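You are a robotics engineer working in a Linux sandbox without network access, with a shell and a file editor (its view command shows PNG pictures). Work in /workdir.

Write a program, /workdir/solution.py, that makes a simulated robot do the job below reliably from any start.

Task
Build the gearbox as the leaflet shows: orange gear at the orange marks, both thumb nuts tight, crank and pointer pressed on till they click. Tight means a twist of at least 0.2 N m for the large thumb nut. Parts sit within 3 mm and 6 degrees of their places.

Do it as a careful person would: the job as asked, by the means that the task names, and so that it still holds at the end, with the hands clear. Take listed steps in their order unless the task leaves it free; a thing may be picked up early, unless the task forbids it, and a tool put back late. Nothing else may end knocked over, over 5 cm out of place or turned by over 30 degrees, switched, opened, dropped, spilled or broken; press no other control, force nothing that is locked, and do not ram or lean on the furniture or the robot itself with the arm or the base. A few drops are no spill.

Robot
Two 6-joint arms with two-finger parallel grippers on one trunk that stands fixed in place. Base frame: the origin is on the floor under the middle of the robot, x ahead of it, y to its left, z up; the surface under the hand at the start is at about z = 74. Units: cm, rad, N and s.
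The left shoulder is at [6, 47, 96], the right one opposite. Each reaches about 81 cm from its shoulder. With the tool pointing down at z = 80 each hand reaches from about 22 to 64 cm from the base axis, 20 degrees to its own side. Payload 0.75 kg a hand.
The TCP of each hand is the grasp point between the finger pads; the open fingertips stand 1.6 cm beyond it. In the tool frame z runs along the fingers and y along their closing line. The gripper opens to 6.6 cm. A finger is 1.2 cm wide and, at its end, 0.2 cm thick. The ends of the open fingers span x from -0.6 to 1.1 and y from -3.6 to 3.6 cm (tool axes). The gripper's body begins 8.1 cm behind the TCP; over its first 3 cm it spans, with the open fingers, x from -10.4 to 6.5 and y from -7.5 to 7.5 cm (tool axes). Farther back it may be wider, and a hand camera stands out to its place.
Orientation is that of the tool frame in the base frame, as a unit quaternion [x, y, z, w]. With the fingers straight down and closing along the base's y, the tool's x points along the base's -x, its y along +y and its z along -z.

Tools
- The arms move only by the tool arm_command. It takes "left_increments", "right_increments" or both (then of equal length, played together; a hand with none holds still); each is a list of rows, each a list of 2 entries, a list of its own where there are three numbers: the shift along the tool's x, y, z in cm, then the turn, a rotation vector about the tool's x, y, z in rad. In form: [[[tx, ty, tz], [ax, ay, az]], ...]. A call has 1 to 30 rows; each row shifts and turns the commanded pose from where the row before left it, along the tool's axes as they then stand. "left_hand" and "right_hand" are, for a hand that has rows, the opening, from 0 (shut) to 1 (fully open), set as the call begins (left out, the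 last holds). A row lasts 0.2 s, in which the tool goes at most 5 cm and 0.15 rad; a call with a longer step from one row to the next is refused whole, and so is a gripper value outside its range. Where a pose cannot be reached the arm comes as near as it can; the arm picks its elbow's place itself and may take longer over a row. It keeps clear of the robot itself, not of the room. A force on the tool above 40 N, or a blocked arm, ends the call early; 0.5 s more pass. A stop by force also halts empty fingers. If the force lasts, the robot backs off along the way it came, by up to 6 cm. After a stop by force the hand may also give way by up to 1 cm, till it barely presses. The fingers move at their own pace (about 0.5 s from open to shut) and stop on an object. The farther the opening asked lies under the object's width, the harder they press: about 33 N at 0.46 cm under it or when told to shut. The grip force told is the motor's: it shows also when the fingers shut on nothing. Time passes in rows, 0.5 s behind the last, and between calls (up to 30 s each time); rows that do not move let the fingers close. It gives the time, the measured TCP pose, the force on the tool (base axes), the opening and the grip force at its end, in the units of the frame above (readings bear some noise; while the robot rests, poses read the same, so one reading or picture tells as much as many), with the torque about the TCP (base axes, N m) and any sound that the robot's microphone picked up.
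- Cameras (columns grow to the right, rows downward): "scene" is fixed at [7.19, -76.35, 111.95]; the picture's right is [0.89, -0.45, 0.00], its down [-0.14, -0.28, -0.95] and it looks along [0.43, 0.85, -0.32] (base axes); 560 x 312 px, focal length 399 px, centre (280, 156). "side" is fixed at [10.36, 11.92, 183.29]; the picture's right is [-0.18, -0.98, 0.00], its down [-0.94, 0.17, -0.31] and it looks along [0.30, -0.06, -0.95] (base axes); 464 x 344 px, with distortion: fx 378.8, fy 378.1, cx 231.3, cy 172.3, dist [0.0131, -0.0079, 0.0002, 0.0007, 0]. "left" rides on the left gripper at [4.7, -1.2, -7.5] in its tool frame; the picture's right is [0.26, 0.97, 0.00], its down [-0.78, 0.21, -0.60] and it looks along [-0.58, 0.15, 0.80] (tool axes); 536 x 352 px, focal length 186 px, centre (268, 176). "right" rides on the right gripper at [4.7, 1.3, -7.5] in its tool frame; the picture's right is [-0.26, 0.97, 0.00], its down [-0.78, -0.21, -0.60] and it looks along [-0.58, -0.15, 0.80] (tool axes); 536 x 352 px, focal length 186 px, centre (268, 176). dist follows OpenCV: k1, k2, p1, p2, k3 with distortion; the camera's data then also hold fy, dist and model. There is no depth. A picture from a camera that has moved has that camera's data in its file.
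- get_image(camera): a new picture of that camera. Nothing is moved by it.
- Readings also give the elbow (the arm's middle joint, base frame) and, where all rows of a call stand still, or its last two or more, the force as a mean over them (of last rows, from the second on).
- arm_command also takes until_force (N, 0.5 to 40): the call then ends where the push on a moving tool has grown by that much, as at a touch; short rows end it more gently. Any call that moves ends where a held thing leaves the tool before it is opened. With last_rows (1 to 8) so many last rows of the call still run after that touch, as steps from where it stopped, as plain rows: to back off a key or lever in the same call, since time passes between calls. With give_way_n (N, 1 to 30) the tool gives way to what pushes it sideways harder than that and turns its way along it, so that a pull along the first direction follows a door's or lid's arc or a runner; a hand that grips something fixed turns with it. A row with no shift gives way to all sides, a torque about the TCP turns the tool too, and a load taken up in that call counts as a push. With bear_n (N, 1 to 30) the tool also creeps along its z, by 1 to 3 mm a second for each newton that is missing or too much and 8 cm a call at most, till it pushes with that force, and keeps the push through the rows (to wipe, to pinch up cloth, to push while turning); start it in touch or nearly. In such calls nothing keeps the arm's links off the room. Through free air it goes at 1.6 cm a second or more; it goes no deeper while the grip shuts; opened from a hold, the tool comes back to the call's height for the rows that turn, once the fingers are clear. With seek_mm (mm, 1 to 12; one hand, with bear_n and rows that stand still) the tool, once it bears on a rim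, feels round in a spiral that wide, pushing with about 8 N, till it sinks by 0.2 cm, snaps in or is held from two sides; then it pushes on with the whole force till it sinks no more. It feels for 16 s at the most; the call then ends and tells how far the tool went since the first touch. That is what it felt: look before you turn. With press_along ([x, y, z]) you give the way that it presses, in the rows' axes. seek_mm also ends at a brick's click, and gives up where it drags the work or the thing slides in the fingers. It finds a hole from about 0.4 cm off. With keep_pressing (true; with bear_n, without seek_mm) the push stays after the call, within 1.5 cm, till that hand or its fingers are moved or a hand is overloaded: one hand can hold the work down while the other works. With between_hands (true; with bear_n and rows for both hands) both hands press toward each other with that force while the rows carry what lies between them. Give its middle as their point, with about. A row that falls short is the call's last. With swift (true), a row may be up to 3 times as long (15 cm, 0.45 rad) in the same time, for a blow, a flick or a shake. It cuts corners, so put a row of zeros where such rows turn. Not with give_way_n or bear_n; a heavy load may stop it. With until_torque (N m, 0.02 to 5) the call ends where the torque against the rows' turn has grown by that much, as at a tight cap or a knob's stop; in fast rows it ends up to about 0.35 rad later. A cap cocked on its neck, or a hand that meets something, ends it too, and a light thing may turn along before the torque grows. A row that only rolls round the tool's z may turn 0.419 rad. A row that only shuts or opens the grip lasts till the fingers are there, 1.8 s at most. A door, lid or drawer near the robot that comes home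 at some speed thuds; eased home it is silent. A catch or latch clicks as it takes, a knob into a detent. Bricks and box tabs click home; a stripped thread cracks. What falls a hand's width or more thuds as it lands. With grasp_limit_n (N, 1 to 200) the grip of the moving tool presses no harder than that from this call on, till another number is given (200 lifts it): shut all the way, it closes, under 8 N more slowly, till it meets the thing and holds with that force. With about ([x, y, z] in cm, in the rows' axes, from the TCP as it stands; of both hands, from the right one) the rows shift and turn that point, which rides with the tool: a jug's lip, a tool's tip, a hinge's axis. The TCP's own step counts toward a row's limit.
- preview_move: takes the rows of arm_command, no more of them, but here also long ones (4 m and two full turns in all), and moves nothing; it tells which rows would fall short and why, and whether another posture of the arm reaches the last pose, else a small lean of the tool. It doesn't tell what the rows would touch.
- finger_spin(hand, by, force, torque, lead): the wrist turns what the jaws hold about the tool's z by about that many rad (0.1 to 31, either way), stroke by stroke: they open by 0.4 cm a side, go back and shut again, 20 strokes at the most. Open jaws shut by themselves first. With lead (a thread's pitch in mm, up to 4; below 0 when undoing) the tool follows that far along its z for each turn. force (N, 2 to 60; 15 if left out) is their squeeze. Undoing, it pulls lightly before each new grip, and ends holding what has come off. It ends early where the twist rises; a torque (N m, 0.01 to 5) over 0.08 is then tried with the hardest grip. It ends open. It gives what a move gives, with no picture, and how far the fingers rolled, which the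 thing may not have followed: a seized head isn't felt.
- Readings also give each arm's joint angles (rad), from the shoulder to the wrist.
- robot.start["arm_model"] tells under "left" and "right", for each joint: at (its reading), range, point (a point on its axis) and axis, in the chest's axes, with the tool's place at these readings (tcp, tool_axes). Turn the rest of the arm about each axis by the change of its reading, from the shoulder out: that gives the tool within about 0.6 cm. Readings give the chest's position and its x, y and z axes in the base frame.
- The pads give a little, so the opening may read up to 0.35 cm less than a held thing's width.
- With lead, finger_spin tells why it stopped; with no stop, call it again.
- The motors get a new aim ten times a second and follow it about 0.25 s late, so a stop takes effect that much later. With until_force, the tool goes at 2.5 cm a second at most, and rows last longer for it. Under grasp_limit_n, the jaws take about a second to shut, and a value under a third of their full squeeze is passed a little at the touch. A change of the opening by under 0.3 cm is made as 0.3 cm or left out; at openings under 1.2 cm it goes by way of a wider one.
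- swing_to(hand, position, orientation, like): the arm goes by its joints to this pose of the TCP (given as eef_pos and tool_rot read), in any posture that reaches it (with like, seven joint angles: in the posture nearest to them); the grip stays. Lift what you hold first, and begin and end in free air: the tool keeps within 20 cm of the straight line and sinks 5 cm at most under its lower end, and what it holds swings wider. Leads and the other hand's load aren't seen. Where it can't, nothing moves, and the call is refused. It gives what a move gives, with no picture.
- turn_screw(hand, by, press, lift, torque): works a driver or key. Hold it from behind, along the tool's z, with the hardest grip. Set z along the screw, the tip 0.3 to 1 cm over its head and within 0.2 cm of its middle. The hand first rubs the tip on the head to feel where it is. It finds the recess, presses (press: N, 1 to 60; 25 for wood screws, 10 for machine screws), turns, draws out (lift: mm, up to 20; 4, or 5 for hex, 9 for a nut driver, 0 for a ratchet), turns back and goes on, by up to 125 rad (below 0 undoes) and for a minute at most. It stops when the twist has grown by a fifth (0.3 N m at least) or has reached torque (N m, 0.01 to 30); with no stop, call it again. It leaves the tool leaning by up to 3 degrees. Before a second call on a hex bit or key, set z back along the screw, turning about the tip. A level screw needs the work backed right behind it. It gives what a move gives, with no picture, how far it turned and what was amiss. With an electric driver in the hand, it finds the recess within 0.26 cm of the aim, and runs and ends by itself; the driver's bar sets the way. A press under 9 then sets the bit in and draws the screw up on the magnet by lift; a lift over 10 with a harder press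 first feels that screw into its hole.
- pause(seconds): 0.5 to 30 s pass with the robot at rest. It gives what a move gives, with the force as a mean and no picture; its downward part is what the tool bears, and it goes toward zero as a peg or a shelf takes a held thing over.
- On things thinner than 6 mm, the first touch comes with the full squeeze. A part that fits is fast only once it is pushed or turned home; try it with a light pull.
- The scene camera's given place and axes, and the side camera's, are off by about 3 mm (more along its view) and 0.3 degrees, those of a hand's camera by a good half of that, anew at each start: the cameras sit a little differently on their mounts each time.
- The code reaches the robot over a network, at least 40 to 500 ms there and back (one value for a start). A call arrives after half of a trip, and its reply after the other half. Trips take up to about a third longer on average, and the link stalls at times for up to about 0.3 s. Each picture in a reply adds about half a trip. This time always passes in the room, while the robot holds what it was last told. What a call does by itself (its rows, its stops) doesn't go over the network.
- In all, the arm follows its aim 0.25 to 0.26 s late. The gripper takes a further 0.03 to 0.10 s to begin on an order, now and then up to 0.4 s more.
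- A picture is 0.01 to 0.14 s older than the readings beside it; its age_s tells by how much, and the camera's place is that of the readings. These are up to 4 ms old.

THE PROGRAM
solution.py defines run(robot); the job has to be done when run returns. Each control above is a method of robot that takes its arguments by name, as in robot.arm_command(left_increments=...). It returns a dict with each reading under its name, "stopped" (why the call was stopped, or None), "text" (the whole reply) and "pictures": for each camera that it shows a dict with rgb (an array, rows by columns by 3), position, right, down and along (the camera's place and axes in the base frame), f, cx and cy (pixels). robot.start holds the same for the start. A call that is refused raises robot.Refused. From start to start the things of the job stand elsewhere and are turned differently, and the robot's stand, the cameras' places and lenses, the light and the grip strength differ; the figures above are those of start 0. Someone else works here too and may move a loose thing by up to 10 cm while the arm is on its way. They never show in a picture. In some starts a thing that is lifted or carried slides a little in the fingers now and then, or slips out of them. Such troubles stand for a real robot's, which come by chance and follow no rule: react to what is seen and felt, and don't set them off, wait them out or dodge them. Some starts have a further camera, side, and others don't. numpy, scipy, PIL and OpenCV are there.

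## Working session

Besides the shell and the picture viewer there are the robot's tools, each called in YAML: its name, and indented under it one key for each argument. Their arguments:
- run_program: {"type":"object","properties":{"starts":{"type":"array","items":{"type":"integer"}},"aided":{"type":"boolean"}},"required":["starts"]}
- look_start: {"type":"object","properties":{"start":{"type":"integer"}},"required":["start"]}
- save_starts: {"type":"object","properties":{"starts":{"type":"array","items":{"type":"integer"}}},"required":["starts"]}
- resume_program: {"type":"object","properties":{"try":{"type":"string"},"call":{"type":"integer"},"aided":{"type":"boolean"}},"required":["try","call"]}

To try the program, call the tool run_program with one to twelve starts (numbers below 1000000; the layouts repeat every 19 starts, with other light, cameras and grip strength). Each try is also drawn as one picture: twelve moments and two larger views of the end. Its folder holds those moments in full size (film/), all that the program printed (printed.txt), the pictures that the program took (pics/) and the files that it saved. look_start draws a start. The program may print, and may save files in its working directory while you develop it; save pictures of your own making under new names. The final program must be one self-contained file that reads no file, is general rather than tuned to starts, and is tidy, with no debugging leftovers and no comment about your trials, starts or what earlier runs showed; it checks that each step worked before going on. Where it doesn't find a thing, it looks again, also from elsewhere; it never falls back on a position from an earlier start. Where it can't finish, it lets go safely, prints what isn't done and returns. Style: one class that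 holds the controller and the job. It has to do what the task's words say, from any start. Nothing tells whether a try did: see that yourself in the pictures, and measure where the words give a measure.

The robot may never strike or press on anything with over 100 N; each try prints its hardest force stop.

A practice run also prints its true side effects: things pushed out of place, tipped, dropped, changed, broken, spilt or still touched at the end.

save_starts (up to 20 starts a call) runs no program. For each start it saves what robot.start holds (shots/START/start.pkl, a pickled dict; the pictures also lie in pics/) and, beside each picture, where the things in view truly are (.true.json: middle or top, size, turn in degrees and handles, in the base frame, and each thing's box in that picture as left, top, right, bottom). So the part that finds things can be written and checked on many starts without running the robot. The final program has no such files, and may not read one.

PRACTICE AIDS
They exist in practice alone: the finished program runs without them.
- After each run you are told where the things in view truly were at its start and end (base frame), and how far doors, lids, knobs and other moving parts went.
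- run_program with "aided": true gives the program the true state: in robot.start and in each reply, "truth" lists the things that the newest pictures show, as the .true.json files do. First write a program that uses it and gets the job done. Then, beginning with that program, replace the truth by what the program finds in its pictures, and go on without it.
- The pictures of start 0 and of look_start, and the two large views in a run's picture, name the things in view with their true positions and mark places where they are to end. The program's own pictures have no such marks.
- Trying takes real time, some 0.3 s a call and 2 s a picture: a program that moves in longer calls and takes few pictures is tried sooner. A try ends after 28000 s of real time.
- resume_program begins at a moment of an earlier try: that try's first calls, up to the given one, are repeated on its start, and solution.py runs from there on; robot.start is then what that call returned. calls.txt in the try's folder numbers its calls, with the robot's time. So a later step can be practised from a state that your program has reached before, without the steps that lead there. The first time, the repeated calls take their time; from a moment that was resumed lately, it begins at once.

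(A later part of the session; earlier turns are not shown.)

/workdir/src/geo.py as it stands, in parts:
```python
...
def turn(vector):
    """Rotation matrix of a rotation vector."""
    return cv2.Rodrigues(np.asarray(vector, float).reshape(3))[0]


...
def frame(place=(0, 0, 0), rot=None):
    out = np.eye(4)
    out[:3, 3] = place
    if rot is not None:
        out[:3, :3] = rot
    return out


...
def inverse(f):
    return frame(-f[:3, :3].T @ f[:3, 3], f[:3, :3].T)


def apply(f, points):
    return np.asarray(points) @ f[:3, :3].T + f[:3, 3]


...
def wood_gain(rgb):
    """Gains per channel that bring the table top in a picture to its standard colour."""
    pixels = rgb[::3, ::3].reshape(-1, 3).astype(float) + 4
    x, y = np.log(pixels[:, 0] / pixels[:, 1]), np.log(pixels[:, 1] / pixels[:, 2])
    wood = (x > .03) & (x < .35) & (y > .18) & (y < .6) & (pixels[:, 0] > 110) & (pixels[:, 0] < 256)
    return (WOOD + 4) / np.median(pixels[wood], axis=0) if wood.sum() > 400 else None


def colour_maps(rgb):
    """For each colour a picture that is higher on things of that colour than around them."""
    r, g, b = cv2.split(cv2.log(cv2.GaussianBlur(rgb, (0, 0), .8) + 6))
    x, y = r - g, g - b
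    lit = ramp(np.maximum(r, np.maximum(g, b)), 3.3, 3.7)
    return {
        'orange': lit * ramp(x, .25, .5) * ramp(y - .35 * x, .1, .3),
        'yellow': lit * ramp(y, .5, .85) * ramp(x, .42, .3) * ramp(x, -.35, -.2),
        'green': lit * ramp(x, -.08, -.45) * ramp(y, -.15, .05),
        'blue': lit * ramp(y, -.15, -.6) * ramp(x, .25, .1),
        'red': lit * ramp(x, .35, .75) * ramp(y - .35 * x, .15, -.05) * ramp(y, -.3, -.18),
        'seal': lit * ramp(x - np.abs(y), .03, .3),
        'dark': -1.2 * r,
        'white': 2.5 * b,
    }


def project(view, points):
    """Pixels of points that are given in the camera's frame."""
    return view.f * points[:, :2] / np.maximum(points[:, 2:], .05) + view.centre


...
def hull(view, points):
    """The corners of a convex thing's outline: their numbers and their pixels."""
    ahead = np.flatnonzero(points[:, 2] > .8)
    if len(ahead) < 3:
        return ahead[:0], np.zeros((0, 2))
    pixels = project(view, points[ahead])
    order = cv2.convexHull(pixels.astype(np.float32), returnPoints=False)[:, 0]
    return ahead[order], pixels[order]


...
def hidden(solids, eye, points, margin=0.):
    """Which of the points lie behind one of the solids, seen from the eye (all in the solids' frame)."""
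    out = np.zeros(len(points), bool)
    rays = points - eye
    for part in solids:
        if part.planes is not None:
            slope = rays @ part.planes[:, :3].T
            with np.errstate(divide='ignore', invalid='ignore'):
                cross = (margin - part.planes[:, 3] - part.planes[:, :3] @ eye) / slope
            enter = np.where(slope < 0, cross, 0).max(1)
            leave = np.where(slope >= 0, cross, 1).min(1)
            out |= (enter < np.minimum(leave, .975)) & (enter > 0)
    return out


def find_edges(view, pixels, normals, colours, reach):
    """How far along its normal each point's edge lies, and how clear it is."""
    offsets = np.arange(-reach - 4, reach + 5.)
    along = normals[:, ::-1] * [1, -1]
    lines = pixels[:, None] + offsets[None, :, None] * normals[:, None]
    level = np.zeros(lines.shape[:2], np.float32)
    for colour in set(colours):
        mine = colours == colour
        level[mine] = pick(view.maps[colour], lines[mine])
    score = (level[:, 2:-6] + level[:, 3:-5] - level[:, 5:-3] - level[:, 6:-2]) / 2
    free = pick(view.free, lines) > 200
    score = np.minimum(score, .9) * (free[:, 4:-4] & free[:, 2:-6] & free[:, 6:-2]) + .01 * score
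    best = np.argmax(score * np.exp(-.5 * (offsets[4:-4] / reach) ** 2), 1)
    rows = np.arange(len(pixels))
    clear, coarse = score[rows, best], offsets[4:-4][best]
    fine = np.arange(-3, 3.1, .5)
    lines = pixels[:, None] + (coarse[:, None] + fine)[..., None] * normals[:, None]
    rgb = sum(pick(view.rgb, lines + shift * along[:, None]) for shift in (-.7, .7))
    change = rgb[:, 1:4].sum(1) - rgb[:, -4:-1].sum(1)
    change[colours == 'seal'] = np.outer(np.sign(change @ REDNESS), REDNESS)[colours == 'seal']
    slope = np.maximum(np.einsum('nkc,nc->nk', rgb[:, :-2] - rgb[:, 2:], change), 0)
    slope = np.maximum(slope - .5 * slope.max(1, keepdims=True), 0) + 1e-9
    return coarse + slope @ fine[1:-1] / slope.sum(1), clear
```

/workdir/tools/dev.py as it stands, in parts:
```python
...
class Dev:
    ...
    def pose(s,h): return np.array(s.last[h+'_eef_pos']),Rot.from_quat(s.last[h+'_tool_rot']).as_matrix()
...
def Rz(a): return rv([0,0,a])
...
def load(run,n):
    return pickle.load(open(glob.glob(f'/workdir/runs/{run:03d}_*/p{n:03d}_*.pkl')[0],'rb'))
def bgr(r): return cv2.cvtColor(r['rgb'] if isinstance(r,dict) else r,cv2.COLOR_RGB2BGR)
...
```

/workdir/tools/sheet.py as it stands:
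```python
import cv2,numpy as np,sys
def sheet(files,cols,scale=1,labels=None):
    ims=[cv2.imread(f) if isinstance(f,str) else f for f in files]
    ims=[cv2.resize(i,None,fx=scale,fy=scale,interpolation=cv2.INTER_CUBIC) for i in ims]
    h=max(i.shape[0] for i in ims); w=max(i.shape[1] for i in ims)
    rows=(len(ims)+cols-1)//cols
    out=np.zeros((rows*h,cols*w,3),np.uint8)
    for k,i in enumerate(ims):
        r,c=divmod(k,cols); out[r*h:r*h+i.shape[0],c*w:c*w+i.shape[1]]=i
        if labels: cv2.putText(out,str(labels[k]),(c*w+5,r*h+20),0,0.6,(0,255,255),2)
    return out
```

View /workdir/view/a.png

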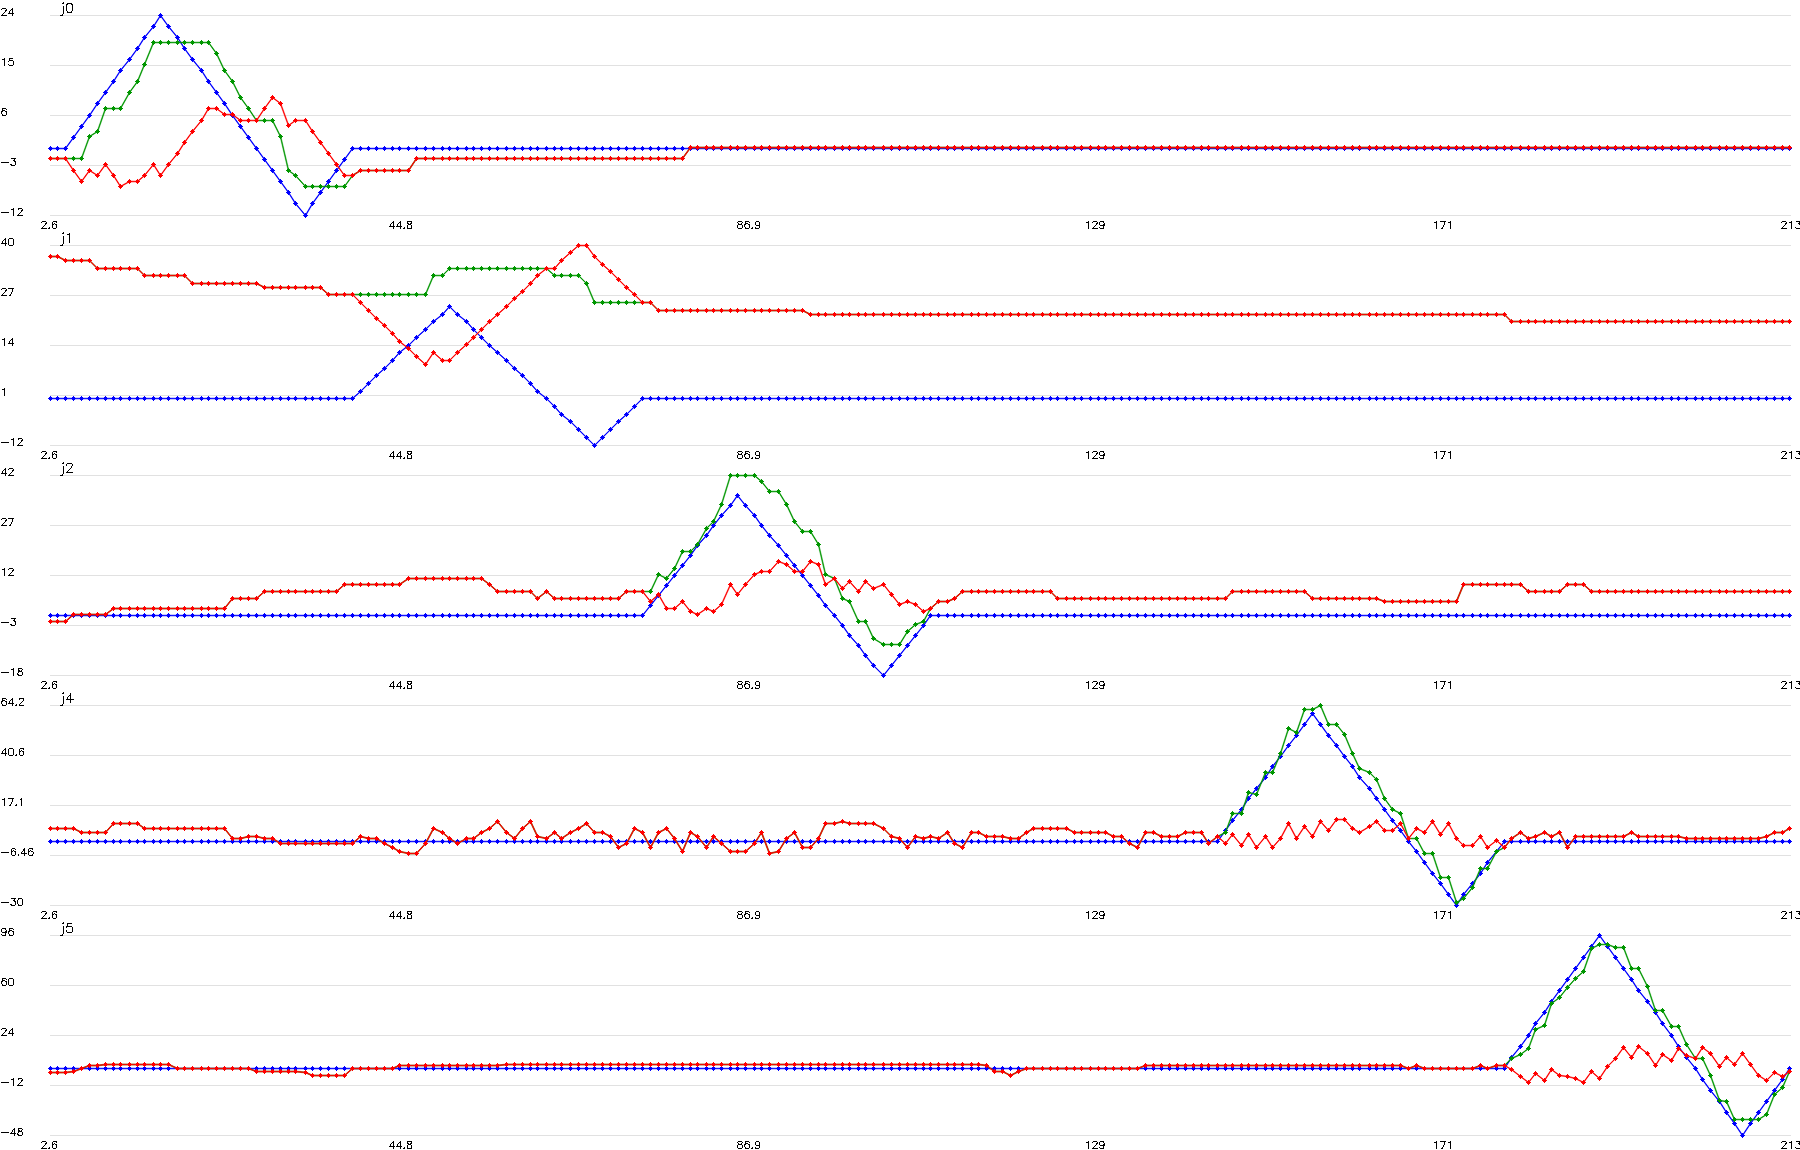

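```bash
cd /workdir; cat > /tmp/v.py <<'E'
import sys; sys.path.insert(0,'tools')
from vis import *
import json
def ray(P,px): 
    d=P['along']+P['right']*(px[0]-P['cx'])/P['f']+P['down']*(px[1]-P['cy'])/P['f']; return np.array(P['position']),d/np.linalg.norm(d)
def tri(rs):
    A=sum(np.eye(3)-np.outer(d,d) for o,d in rs); b=sum((np.eye(3)-np.outer(d,d))@o for o,d in rs); return np.linalg.solve(A,b)
def truth(s):
    T={}
    for f in glob.glob(f'shots/{s}/pics/*.true.json'):
        j=json.load(open(f)); j=j if isinstance(j,list) else [v for v in j.values() if isinstance(v,list)][0]
        for t in j: T[t['name'],tuple(t['centre'])]=t
    return list(T.values())
st=pickle.load(open('shots/0/start.pkl','rb')); P=st['pictures']
t=[t for t in truth(0) if 'base' in t['name']][0]; B=frame([*t['centre'][:2],74],Rz(np.radians(t['yaw'])))
sd=lambda x,y:((x-840)/1.5,y/1.5); sc=lambda x,y:(x/1.5,y/1.5)
pts=[tri([ray(P['side'],sd(1030,71)),ray(P['scene'],sc(484,92))]),tri([ray(P['side'],sd(1268,34)),ray(P['scene'],sc(650,117))])]
for c,px in(('side',sd(1063,207)),('scene',sc(560,283))):
    o,d=ray(P[c],px); pts.append(o+d*(74-o[2])/d[2])
L=apply(inverse(B),np.array(pts)); print(L)
ims=[]
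for s in range(19):
    st=pickle.load(open(f'shots/{s}/start.pkl','rb')); P=st['pictures']['scene']
    t=[t for t in truth(s) if 'base' in t['name']][0]; B=frame([*t['centre'][:2],74],Rz(np.radians(t['yaw'])))
    X=apply(B,L[[0,1,3,2]])-P['position']; px=np.c_[X@P['right'],X@P['down']]/(X@P['along'])[:,None]*P['f']+[P['cx'],P['cy']]
    im=bgr(P); cv2.polylines(im,[px.astype(np.int32)],True,(0,0,255),1,cv2.LINE_AA); c=px.mean(0).astype(int); x0=np.clip(c[0]-170,0,im.shape[1]-300); ims.append(im[:300,x0:x0+300])
cv2.imwrite('view/a.png',sheet(ims,6,1,range(19)))
E
python /tmp/v.py; sed -n '/^def truth/,/return list/p' /tmp/v.py > /tmp/truth.txt; (echo "import json"; cat /tmp/truth.txt) >> tools/dev.py
```

```text
[[-18.562  33.73   27.015]
 [ 22.994  28.578  26.669]
 [-21.971  20.568   0.   ]
 [ 14.828  22.264   0.   ]]
```

View /workdir/view/a.png

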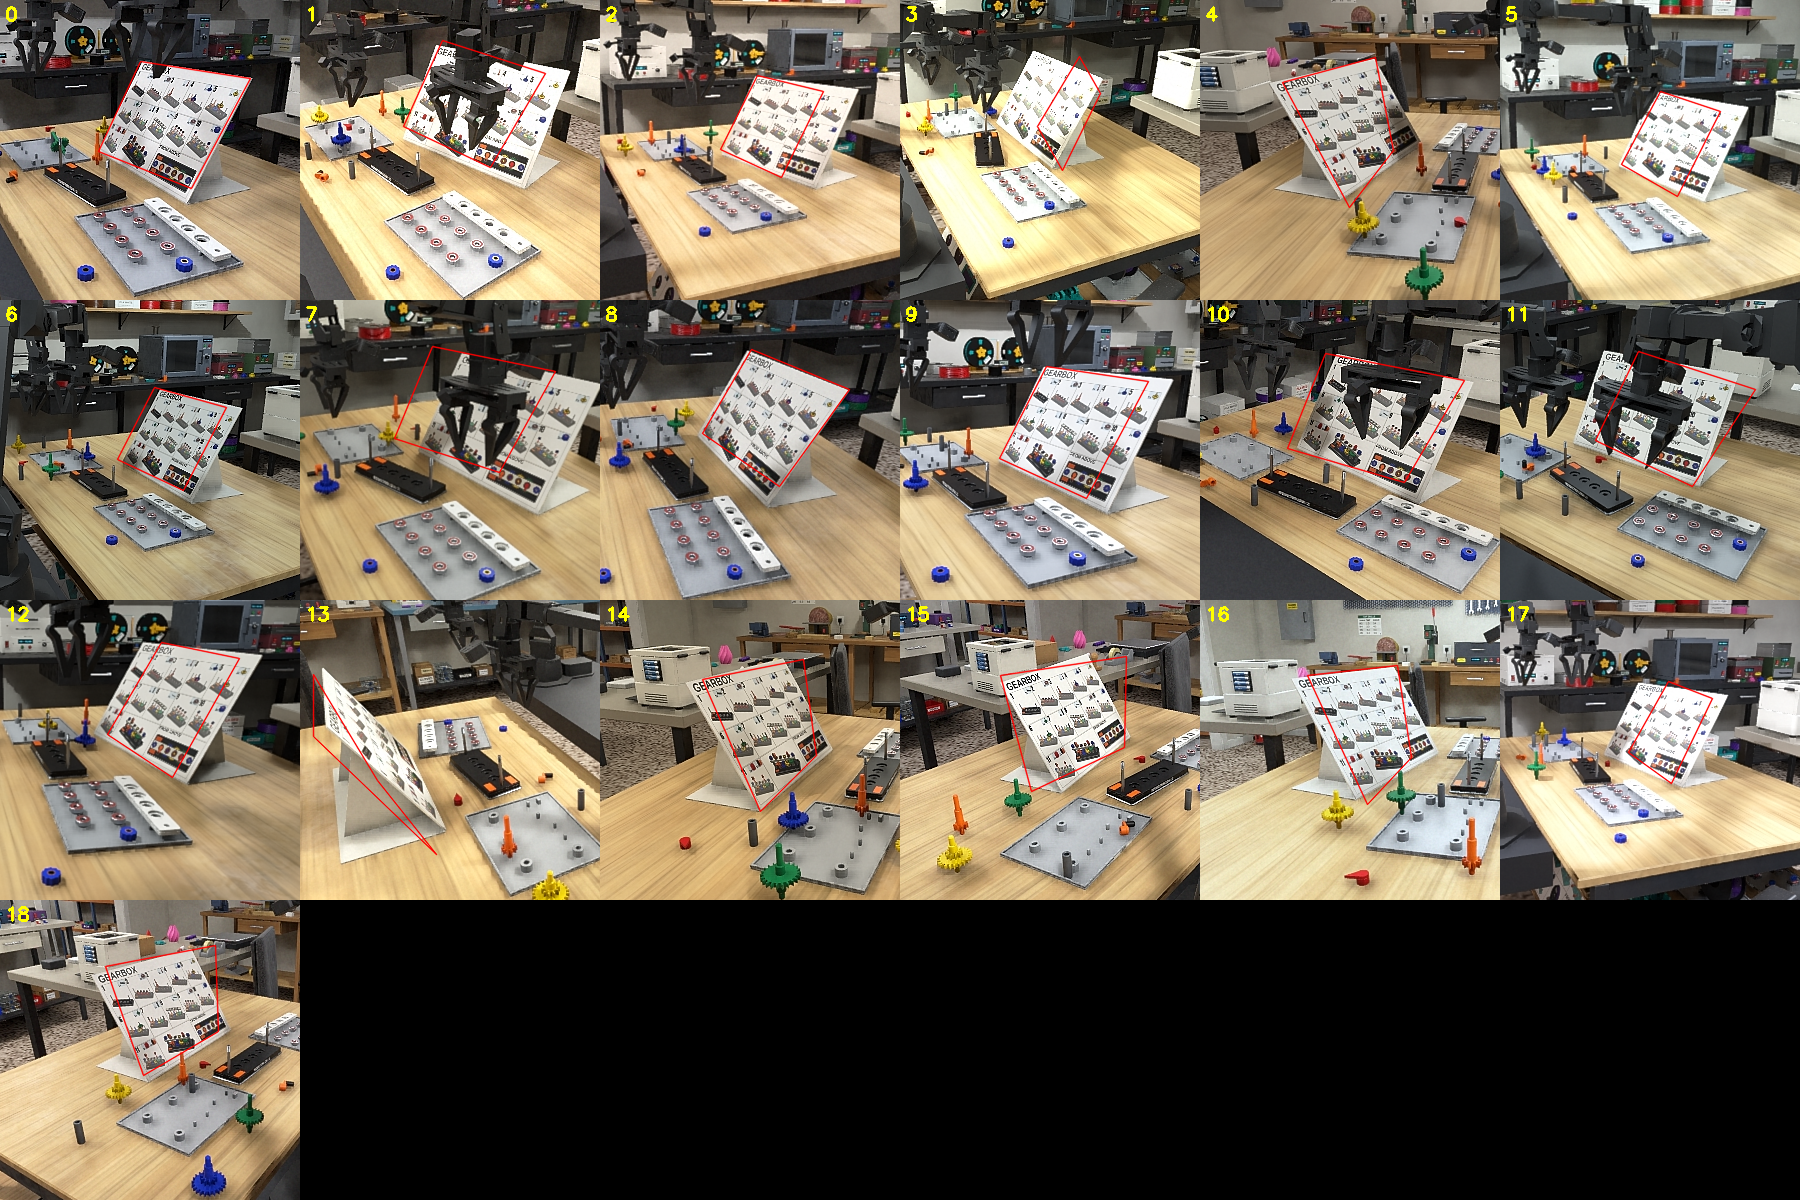

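```bash
cd /workdir; mv src/geo.py tools/geo.py; cat > src/a_geo.py <<'E'
import math
from types import SimpleNamespace as Record

import cv2
import numpy as np
from scipy.linalg import block_diag
from scipy.spatial import ConvexHull
from scipy.spatial.transform import Rotation

cv2.setNumThreads(1)
UP = np.array([0., 0., 1.])
DOWN = np.diag([-1., 1., -1.])
TABLE = 74.


# ---------------------------------------------------------------- frames

def turn(vector):
    """Rotation matrix of a rotation vector."""
    return cv2.Rodrigues(np.asarray(vector, float).reshape(3))[0]


def turn_vector(rot):
    return Rotation.from_matrix(rot).as_rotvec()


def about_y(angle):
    c, s = math.cos(angle), math.sin(angle)
    return np.array([[c, 0, s], [0, 1, 0], [-s, 0, c]])


def about_z(angle):
    c, s = math.cos(angle), math.sin(angle)
    return np.array([[c, -s, 0], [s, c, 0], [0, 0, 1]])


def aligning(start, end):
    """The shortest rotation that takes one unit vector to another."""
    axis = np.cross(start, end)
    size = np.linalg.norm(axis)
    return turn(axis / size * math.atan2(size, start @ end) if size > 1e-9 else [0, math.pi * (start @ end < 0), 0])


def frame(place=(0, 0, 0), rot=None):
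    out = np.eye(4)
    out[:3, 3] = place
    if rot is not None:
        out[:3, :3] = rot
    return out


def inverse(f):
    return frame(-f[:3, :3].T @ f[:3, 3], f[:3, :3].T)


def apply(f, points):
    return np.asarray(points) @ f[:3, :3].T + f[:3, 3]


def shifted(f, by):
    return frame(f[:3, 3] + by, f[:3, :3])


def spun(f, angle):
    return frame(f[:3, 3], f[:3, :3] @ about_z(angle))


def lever(place, rot):
    """Maps a shift and a turn about a place, in the axes rot, to a twist about the origin."""
    return np.block([[rot, np.cross(np.eye(3), place) @ rot], [np.zeros((3, 3)), rot]])


def tilt_of(f):
    return math.acos(min(1., max(-1., f[2, 2])))


def ramp(value, low, high):
    return np.clip((value - low) / (high - low), 0, 1)


def select(record, keep):
    return Record(**{name: value[keep] for name, value in vars(record).items()})


# ---------------------------------------------------------------- arm

UPPER_ARM, ELBOW_BEND, FOREARM, WRIST = math.hypot(30, 6), math.atan2(6, 30), 30., 20.
STRETCH = 59.4


def links(shoulder, q):
    """The tool's frame, and a point on the axis and the axis of each joint."""
    upper = about_z(q[0]) @ about_y(q[1])
    elbow = shoulder + upper @ [6., 0., 30.]
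    fore = upper @ about_y(q[2])
    wrist = elbow + fore[:, 2] * FOREARM
    hand = fore @ about_z(q[3]) @ about_y(q[4])
    return (frame(wrist + hand[:, 2] * WRIST, hand @ about_z(q[5])),
            np.array([shoulder, shoulder, elbow, wrist, wrist, wrist]),
            np.array([UP, upper[:, 1], upper[:, 1], fore[:, 2], hand[:, 1], hand[:, 2]]))


def joints_for(shoulder, pose, stretch=UPPER_ARM + FOREARM - 1e-6):
    """Joint angles for a tool pose, with the wrist drawn in where it is too far, and the wrist's distance."""
    x, y, z = pose[:3, 3] - WRIST * pose[:3, 2] - shoulder
    out = math.hypot(x, y)
    distance = math.hypot(out, z)
    if distance > stretch:
        out = math.sqrt(max(stretch ** 2 - z ** 2, 0))
    bend = math.acos(max(-1., min(1., (out ** 2 + z ** 2 - UPPER_ARM ** 2 - FOREARM ** 2) / (2 * UPPER_ARM * FOREARM))))
    lean = math.atan2(out, z) - math.atan2(FOREARM * math.sin(bend), UPPER_ARM + FOREARM * math.cos(bend))
    heading = math.atan2(y, x)
    m = (about_z(heading) @ about_y(lean + bend)).T @ pose[:3, :3]
    return np.array([heading, lean - ELBOW_BEND, bend + ELBOW_BEND, math.atan2(m[1, 2], m[0, 2]),
                     math.acos(max(-1., min(1., m[2, 2]))), math.atan2(m[2, 1], -m[2, 0])]), distance


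def leaning(heading, tilt):
    """The tool's orientation with level closing line, the fingers leaning toward a heading."""
    return about_z(heading) @ about_y(-tilt) @ DOWN


# ---------------------------------------------------------------- solids

def ring(radius, centre=(0, 0), count=24):
    angle = np.arange(count) * 2 * np.pi / count
    radius = radius * (1 + np.pi ** 2 / (3 * count ** 2))
    return np.add(centre, radius * np.c_[np.cos(angle), np.sin(angle)])


def rectangle(left, right, near, far):
    return np.array([[left, near], [right, near], [right, far], [left, far]], float)


def rounded(half_length, half_width, radius):
    """A rectangle with round corners and further points along its long sides."""
    corner = ring(radius, count=16)
    corners = corner + np.sign(corner + 1e-9) * [half_length - radius, half_width - radius]
    sides = [[x, y] for x in np.linspace(-.8, .8, 9) * half_length for y in (-half_width, half_width)]
    return np.vstack([corners, sides])


def solid(colour, *layers, sign=1, sigma=1.):
    """Convex hull of outlines, each given as (points, height); a single one is a flat patch.

    Its edge is looked for in the map of its colour (sign -1: it has less of it than what lies around),
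    and trusted to sigma, one number or one for each layer.
    """
    points = np.vstack([np.c_[outline, np.full(len(outline), z)] for outline, z in layers])
    sigmas = np.repeat(np.broadcast_to(sigma, len(layers)), [len(outline) for outline, _ in layers])
    flat = len(layers) == 1
    planes = None if flat else np.unique(ConvexHull(points).equations.round(4), axis=0)
    return Record(points=points, planes=planes, colour=colour, sign=sign, sigmas=sigmas, flat=flat)


def cylinder(colour, radius, low, high, centre=(0, 0), chamfer=0., count=24, **more):
    layers = [(ring(radius, centre, count), low + chamfer), (ring(radius, centre, count), high - chamfer)]
    layers += [(ring(radius - chamfer, centre, count), z) for z in (low, high) if chamfer]
    return solid(colour, *layers, **more)


def prism(colour, outline, low, high, **more):
    return solid(colour, (outline, low), (outline, high), **more)


def depth_in(part, points):
    """How far the points lie outside a solid, at the least; below zero inside."""
    return (points @ part.planes[:, :3].T + part.planes[:, 3]).max(1)


def cloud(solids, spacing):
    """Points spread over the surfaces of solids."""
    found = []
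    for part in solids:
        for a, b, c in part.points[ConvexHull(part.points).simplices]:
            count = int(max(np.linalg.norm(b - a), np.linalg.norm(c - a), np.linalg.norm(c - b)) / spacing * 1.5) + 1
            u, v = np.array([(i, j) for i in range(count + 1) for j in range(count + 1 - i)]).T / count
            found.append(a + np.outer(u, b - a) + np.outer(v, c - a))
    found = np.vstack(found)
    found = found[np.argsort(-np.linalg.norm(found - found.mean(0), axis=1))]
    return found[np.unique(np.round(found / spacing), axis=0, return_index=True)[1]]


def hidden(solids, eye, points, margin):
    """Which of the points lie behind one of the solids, seen from the eye (all in the solids' frame)."""
    out = np.zeros(len(points), bool)
    rays = points - eye
    for part in solids:
        slope = rays @ part.planes[:, :3].T + 1e-12
        cross = (margin - part.planes[:, 3] - part.planes[:, :3] @ eye) / slope
        enter = np.where(slope < 0, cross, 0).max(1)
        out |= (enter < np.minimum(np.where(slope > 0, cross, 1).min(1), .975)) & (enter > 0)
    return out


# ---------------------------------------------------------------- pictures

WOOD = np.array([210., 181., 131.])
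REDNESS = np.array([1, -.5, -.5])


def wood_gain(rgb):
    """Gains per channel that bring the table top in a picture to its standard colour."""
    pixels = rgb[::3, ::3].reshape(-1, 3).astype(float) + 4
    x, y = np.log(pixels[:, 0] / pixels[:, 1]), np.log(pixels[:, 1] / pixels[:, 2])
    wood = (x > .03) & (x < .35) & (y > .18) & (y < .6) & (pixels[:, 0] > 110) & (pixels[:, 0] < 256)
    return (WOOD + 4) / np.median(pixels[wood], axis=0) if wood.sum() > 400 else None


def colour_maps(rgb):
    """For each colour a picture that is higher on things of that colour than around them."""
    r, g, b = cv2.split(cv2.log(cv2.GaussianBlur(rgb, (0, 0), .8) + 6))
    x, y = r - g, g - b
    lit = ramp(np.maximum(r, np.maximum(g, b)), 3.3, 3.7)
    return {
        'orange': lit * ramp(x, .25, .5) * ramp(y - .35 * x, .1, .3),
        'yellow': lit * ramp(y, .5, .85) * ramp(x, .42, .3) * ramp(x, -.35, -.2),
        'green': lit * ramp(x, -.08, -.45) * ramp(y, -.15, .05),
        'blue': lit * ramp(y, -.15, -.6) * ramp(x, .25, .1),
        'red': lit * ramp(x, .35, .75) * ramp(y - .35 * x, .15, -.05) * ramp(y, -.3, -.18),
        'seal': lit * ramp(x - np.abs(y), .03, .3),
        'dark': -1.2 * r,
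        'white': 2.5 * b,
    }


def project(view, points):
    """Pixels of points that are given in the camera's frame."""
    return view.f * points[:, :2] / np.maximum(points[:, 2:], .05) + view.centre


def pick(picture, pixels):
    pixels = pixels.astype(np.float32)
    return cv2.remap(picture, pixels[..., 0], pixels[..., 1], cv2.INTER_LINEAR, borderMode=cv2.BORDER_REPLICATE)


def hull(view, points):
    """The corners of a convex thing's outline: their numbers and their pixels."""
    ahead = np.flatnonzero(points[:, 2] > .8)
    if len(ahead) < 3:
        return ahead[:0], np.zeros((0, 2))
    pixels = project(view, points[ahead])
    order = cv2.convexHull(pixels.astype(np.float32), returnPoints=False)[:, 0]
    return ahead[order], pixels[order]


def fill(mask, pixels, value=255):
    if len(pixels) > 2:
        cv2.fillConvexPoly(mask, np.round(np.clip(pixels, -2e4, 2e4) * 8).astype(np.int32), value, shift=3)


def outline(view, solids, to_camera, step=3.):
    """Points on the outline of a thing, in its own frame, with their normals in the picture."""
    shapes, filled, rows = [], {}, []
    for part in solids:
        seen = apply(to_camera, part.points)
        order, pixels = hull(view, seen)
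        if len(order) > 2 and not (part.flat and to_camera[:3, 2] @ seen[0] > 0):
            shapes.append((part, order, pixels, seen[:, 2]))
            if not part.flat:
                fill(filled.setdefault(part.colour, np.zeros(view.free.shape, np.uint8)), pixels)
    for part, order, pixels, depth in shapes:
        after = np.roll(order, -1)
        side = np.roll(pixels, -1, 0) - pixels
        length = np.hypot(*side.T) + 1e-9
        ends = np.cumsum(length)
        at = np.arange(step / 2, min(ends[-1], 6000), step)
        k = np.searchsorted(ends, at)
        share = 1 - (ends[k] - at) / length[k]
        first, second = order[k], after[k]
        weight = share * depth[first] / (share * depth[first] + (1 - share) * depth[second])
        pixel = pixels[k] + share[:, None] * side[k]
        normal = side[k][:, ::-1] * [1, -1] / length[k][:, None]
        sigma = np.maximum(part.sigmas[first], part.sigmas[second])
        keep = (pixel > 3).all(1) & (pixel < np.array(view.free.shape[::-1]) - 4).all(1) & np.isfinite(sigma)
        if keep.any():
            keep &= pick(view.free, pixel[None])[0] > 200
            if not part.flat:
                keep &= pick(filled[part.colour], (pixel + 1.8 * normal)[None])[0] < 100
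            points = part.points[first] + weight[:, None] * (part.points[second] - part.points[first])
            rows.append((points[keep], part.sign * normal[keep], np.full(keep.sum(), part.colour), sigma[keep]))
    rows.append((np.zeros((0, 3)), np.zeros((0, 2)), np.zeros(0, str), np.zeros(0)))
    return Record(**dict(zip(('points', 'normals', 'colours', 'sigmas'), map(np.concatenate, zip(*rows)))))


def find_edges(view, pixels, normals, colours, reach):
    """How far along its normal each point's edge lies, and how clear it is."""
    offsets = np.arange(-reach - 4, reach + 5.)
    lines = pixels[:, None] + offsets[None, :, None] * normals[:, None]
    level = np.zeros(lines.shape[:2], np.float32)
    for colour in set(colours):
        mine = colours == colour
        level[mine] = pick(view.maps[colour], lines[mine])
    score = (level[:, 2:-6] + level[:, 3:-5] - level[:, 5:-3] - level[:, 6:-2]) / 2
    free = pick(view.free, lines) > 200
    score = (np.minimum(score, .6) + .05 * score) * (free[:, 4:-4] & free[:, 2:-6] & free[:, 6:-2])
    best = np.argmax(score * np.exp(-.5 * (offsets[4:-4] / reach) ** 2), 1)
    clear, coarse = score[np.arange(len(pixels)), best], offsets[4:-4][best]
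    fine = np.arange(-3, 3.1, .5)
    lines = pixels[:, None] + (coarse[:, None] + fine)[..., None] * normals[:, None]
    along = normals[:, None, ::-1] * [.7, -.7]
    rgb = pick(view.rgb, lines + along) + pick(view.rgb, lines - along)
    change = rgb[:, 1:4].sum(1) - rgb[:, -4:-1].sum(1)
    change[colours == 'seal'] = REDNESS
    slope = np.maximum(np.einsum('nkc,nc->nk', rgb[:, :-2] - rgb[:, 2:], change), 0)
    slope = np.maximum(slope - .5 * slope.max(1, keepdims=True), 0) + 1e-9
    return coarse + slope @ fine[1:-1] / slope.sum(1), clear
E
cat > src/b_shapes.py <<'E'


# ---------------------------------------------------------------- the gripper and the parts

FINGERTIP = np.array([.36, 0., 1.61])
WIDEST = 6.6
DECK = 2.15
POCKETS = (-6., -2., 2., 6.)
STUDS = (-10.2, 10.2)
STUD_TOP = 9.9
TILTS = np.radians([0, 8, 15, 22, 29, 36, 42, 47, 52])


def finger(side, opening):
    """The solids of a finger: its tapering end, its bow and its root."""
    def section(left, right, inner, outer, z):
        return rectangle(left, right, side * (opening / 2 + inner), side * (opening / 2 + outer)), z
    return [solid('dark', section(-.13, .85, 0, .19, 1.61), section(-2.2, 2.12, .54, 2.73, -4.5)),
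            solid('dark', section(-2.2, 2.4, .1, 2.7, -4.5), section(-2.2, 3.2, .1, 2.9, -5.5),
                  section(-2.2, 2.6, .1, 3., -6.5)),
            solid('dark', section(-2.2, 2.6, .1, 3., -6.3), section(-2.2, 2.2, .1, 4.2, -8.1))]


HAND_BODY = [prism(None, rectangle(-3.5, 3.5, -7.5, 7.5), -12., -8.1),
             prism(None, rectangle(-10.4, -3, -2.6, 2.6), -14., -8.1),
             prism(None, rectangle(2.9, 6.5, -3.1, 3.1), -11., -6.5),
             cylinder(None, 4.2, -22., -12., count=8)]


def grips(points, width, lowest, headings=(0.,), tilts=TILTS):
    """Tool frames in a part's frame: the fingers pinch at a point, their lowest corner so far below it."""
    found = []
    for point in points:
        for heading in headings:
            for tilt in tilts:
                rot = leaning(heading, tilt)
                depth = (lowest - .49 * abs(math.sin(tilt))) / max(math.cos(tilt), .5)
                found.append(Record(frame=frame(point - rot @ (FINGERTIP - depth * UP), rot), width=width, tilt=tilt))
    return found


def shape(colour, edges, bulk, holds=(), rests=(), symmetry=0, teeth=None):
    """A kind of part. Symmetry counts its like positions about z (0: round); rests are ways it can lie."""
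    points = np.vstack([part.points for part in bulk])
    centre = (points.min(0) + points.max(0)) / 2
    return Record(colour=colour, edges=edges, bulk=bulk, grips=list(holds), symmetry=symmetry, teeth=teeth,
                  rests=[aligning(np.array(down) / np.linalg.norm(down), -UP) for down in [-UP, *rests]],
                  points=points, cloud=cloud(bulk, .8), centre=centre,
                  radius=np.linalg.norm(points - centre, axis=1).max())


def gear_shape(colour, count, low, height, pinion):
    pitch, high = count / 8, low + .78
    core = [cylinder(colour, .472, 0, height, chamfer=.09, count=16), cylinder(colour, .736, 1.6, 5.95, count=16)]
    if pinion:
        core.append(cylinder(colour, 1.45, high, high + 1.05, count=16, sigma=np.inf))
    tooth = np.array([(pitch + r, side * w) for r, w in ((-.4, .18), (0, .13), (.22, .06)) for side in (-1, 1)])
    teeth = [prism(colour, tooth @ about_z(2 * np.pi * k / count)[:2, :2], low, high) for k in range(count)]
    lying = [(low + .1, 0, -pitch + .2), (height - high, 0, pitch - .2)]
    return shape(colour, core + [cylinder(colour, pitch - .31, low, high)] + teeth,
                 core + [cylinder(colour, pitch + .1, low, high, count=16)],
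                 grips([(0, 0, height - .8)], .95, .6), lying,
                 teeth=Record(count=count, radius=pitch + .05, level=(low + high) / 2))


def base_shape():
    block = solid('dark', (rounded(11.7, 4.18, .4), DECK), (rounded(11.75, 4.26, .4), .45), sigma=(1, 4))
    marks = [solid('dark', (rectangle(-11.22, -7.8, side * 1.98, side * 3.66), DECK), sign=-1) for side in (-1, 1)]
    studs = [cylinder(None, .42, DECK, STUD_TOP, (x, 0), count=8) for x in STUDS]
    return shape('dark', [block] + marks, [prism('dark', rectangle(-11.7, 11.7, -4.2, 4.2), .1, DECK)] + studs, symmetry=1)


def bearing_shape():
    seal = [solid('seal', (ring(1.13), .8)), solid('seal', (ring(.67), .8), sign=-1)]
    return shape('seal', seal, [cylinder(None, 1.3, 0, .8, count=12)], grips([(0, 0, .55)], 2.6, .35))


def sleeve_shape():
    body = [cylinder('dark', .79, 0, 5, chamfer=.05)]
    return shape('dark', body, [cylinder('dark', .79, 0, 5, count=12)], grips([(0, 0, 4.)], 1.6, .7), [(1, 0, 0)])


def bridge_shape():
    holes = [(ring(1.33, (x, 0)), 1.) for x in POCKETS] + [(ring(.44, (x, 0)), 1.) for x in STUDS]
    edges = [solid('white', (rounded(11.62, 1.81, .43), 1.))] + [solid('white', hole, sign=-1, sigma=2) for hole in holes]
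    return shape('white', edges, [prism('white', rectangle(-11.6, 11.6, -1.8, 1.8), 0, 1)],
                 grips([(x, 0, .65) for x in (0, -4, 4)], 3.6, .45, tilts=TILTS[:6]), symmetry=2)


def nut_shape():
    body = cylinder('blue', 1.31, 0, 1.3, chamfer=.08, sigma=1.5)
    return shape('blue', [body, solid('blue', (ring(.55), 1.3), sign=-1)], [cylinder('blue', 1.31, 0, 1.3, count=12)],
                 grips([(0, 0, .75)], 2.65, .45), [(1, 0, 0)])


def crank_shape():
    arm = np.vstack([ring(.68, count=16), ring(.68, (2.41, 0), 16)])
    parts = [cylinder('orange', .945, 0, 1.6, chamfer=.05), prism('orange', arm, 1.15, 1.57),
             cylinder('dark', .63, 1.57, 3.73, (2.41, 0), chamfer=.06)]
    sides = [(-.13, side, .08) for side in (-1, 1)]
    holds = grips([(0, 0, .9)], 1.9, .5, (0, np.pi), TILTS[:6])
    holds += grips([(1.06, 0, 1.4)], 4.05, .6, (np.pi / 2, -np.pi / 2), np.r_[TILTS, -TILTS[6:]])
    return shape('orange', parts, parts, holds, sides + [(1.15, 0, -2.15), (-2.13, 0, 2.7)], symmetry=1)


def pointer_shape():
    parts = [cylinder('red', .937, 0, 1.58, chamfer=.04), prism('red', np.vstack([ring(.937), [2.57, 0]]), 1.2, 1.58)]
    holds = grips([(0, 0, 1.)], 1.9, .55, np.radians([0, 20, -20, 180, 160, 200]))
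    return shape('red', parts, parts, holds, [(0, 0, 1), (1.2, 0, -1.63), (.36, .93, 0), (.36, -.93, 0)], symmetry=1)
E
```

```text
(no output)
```

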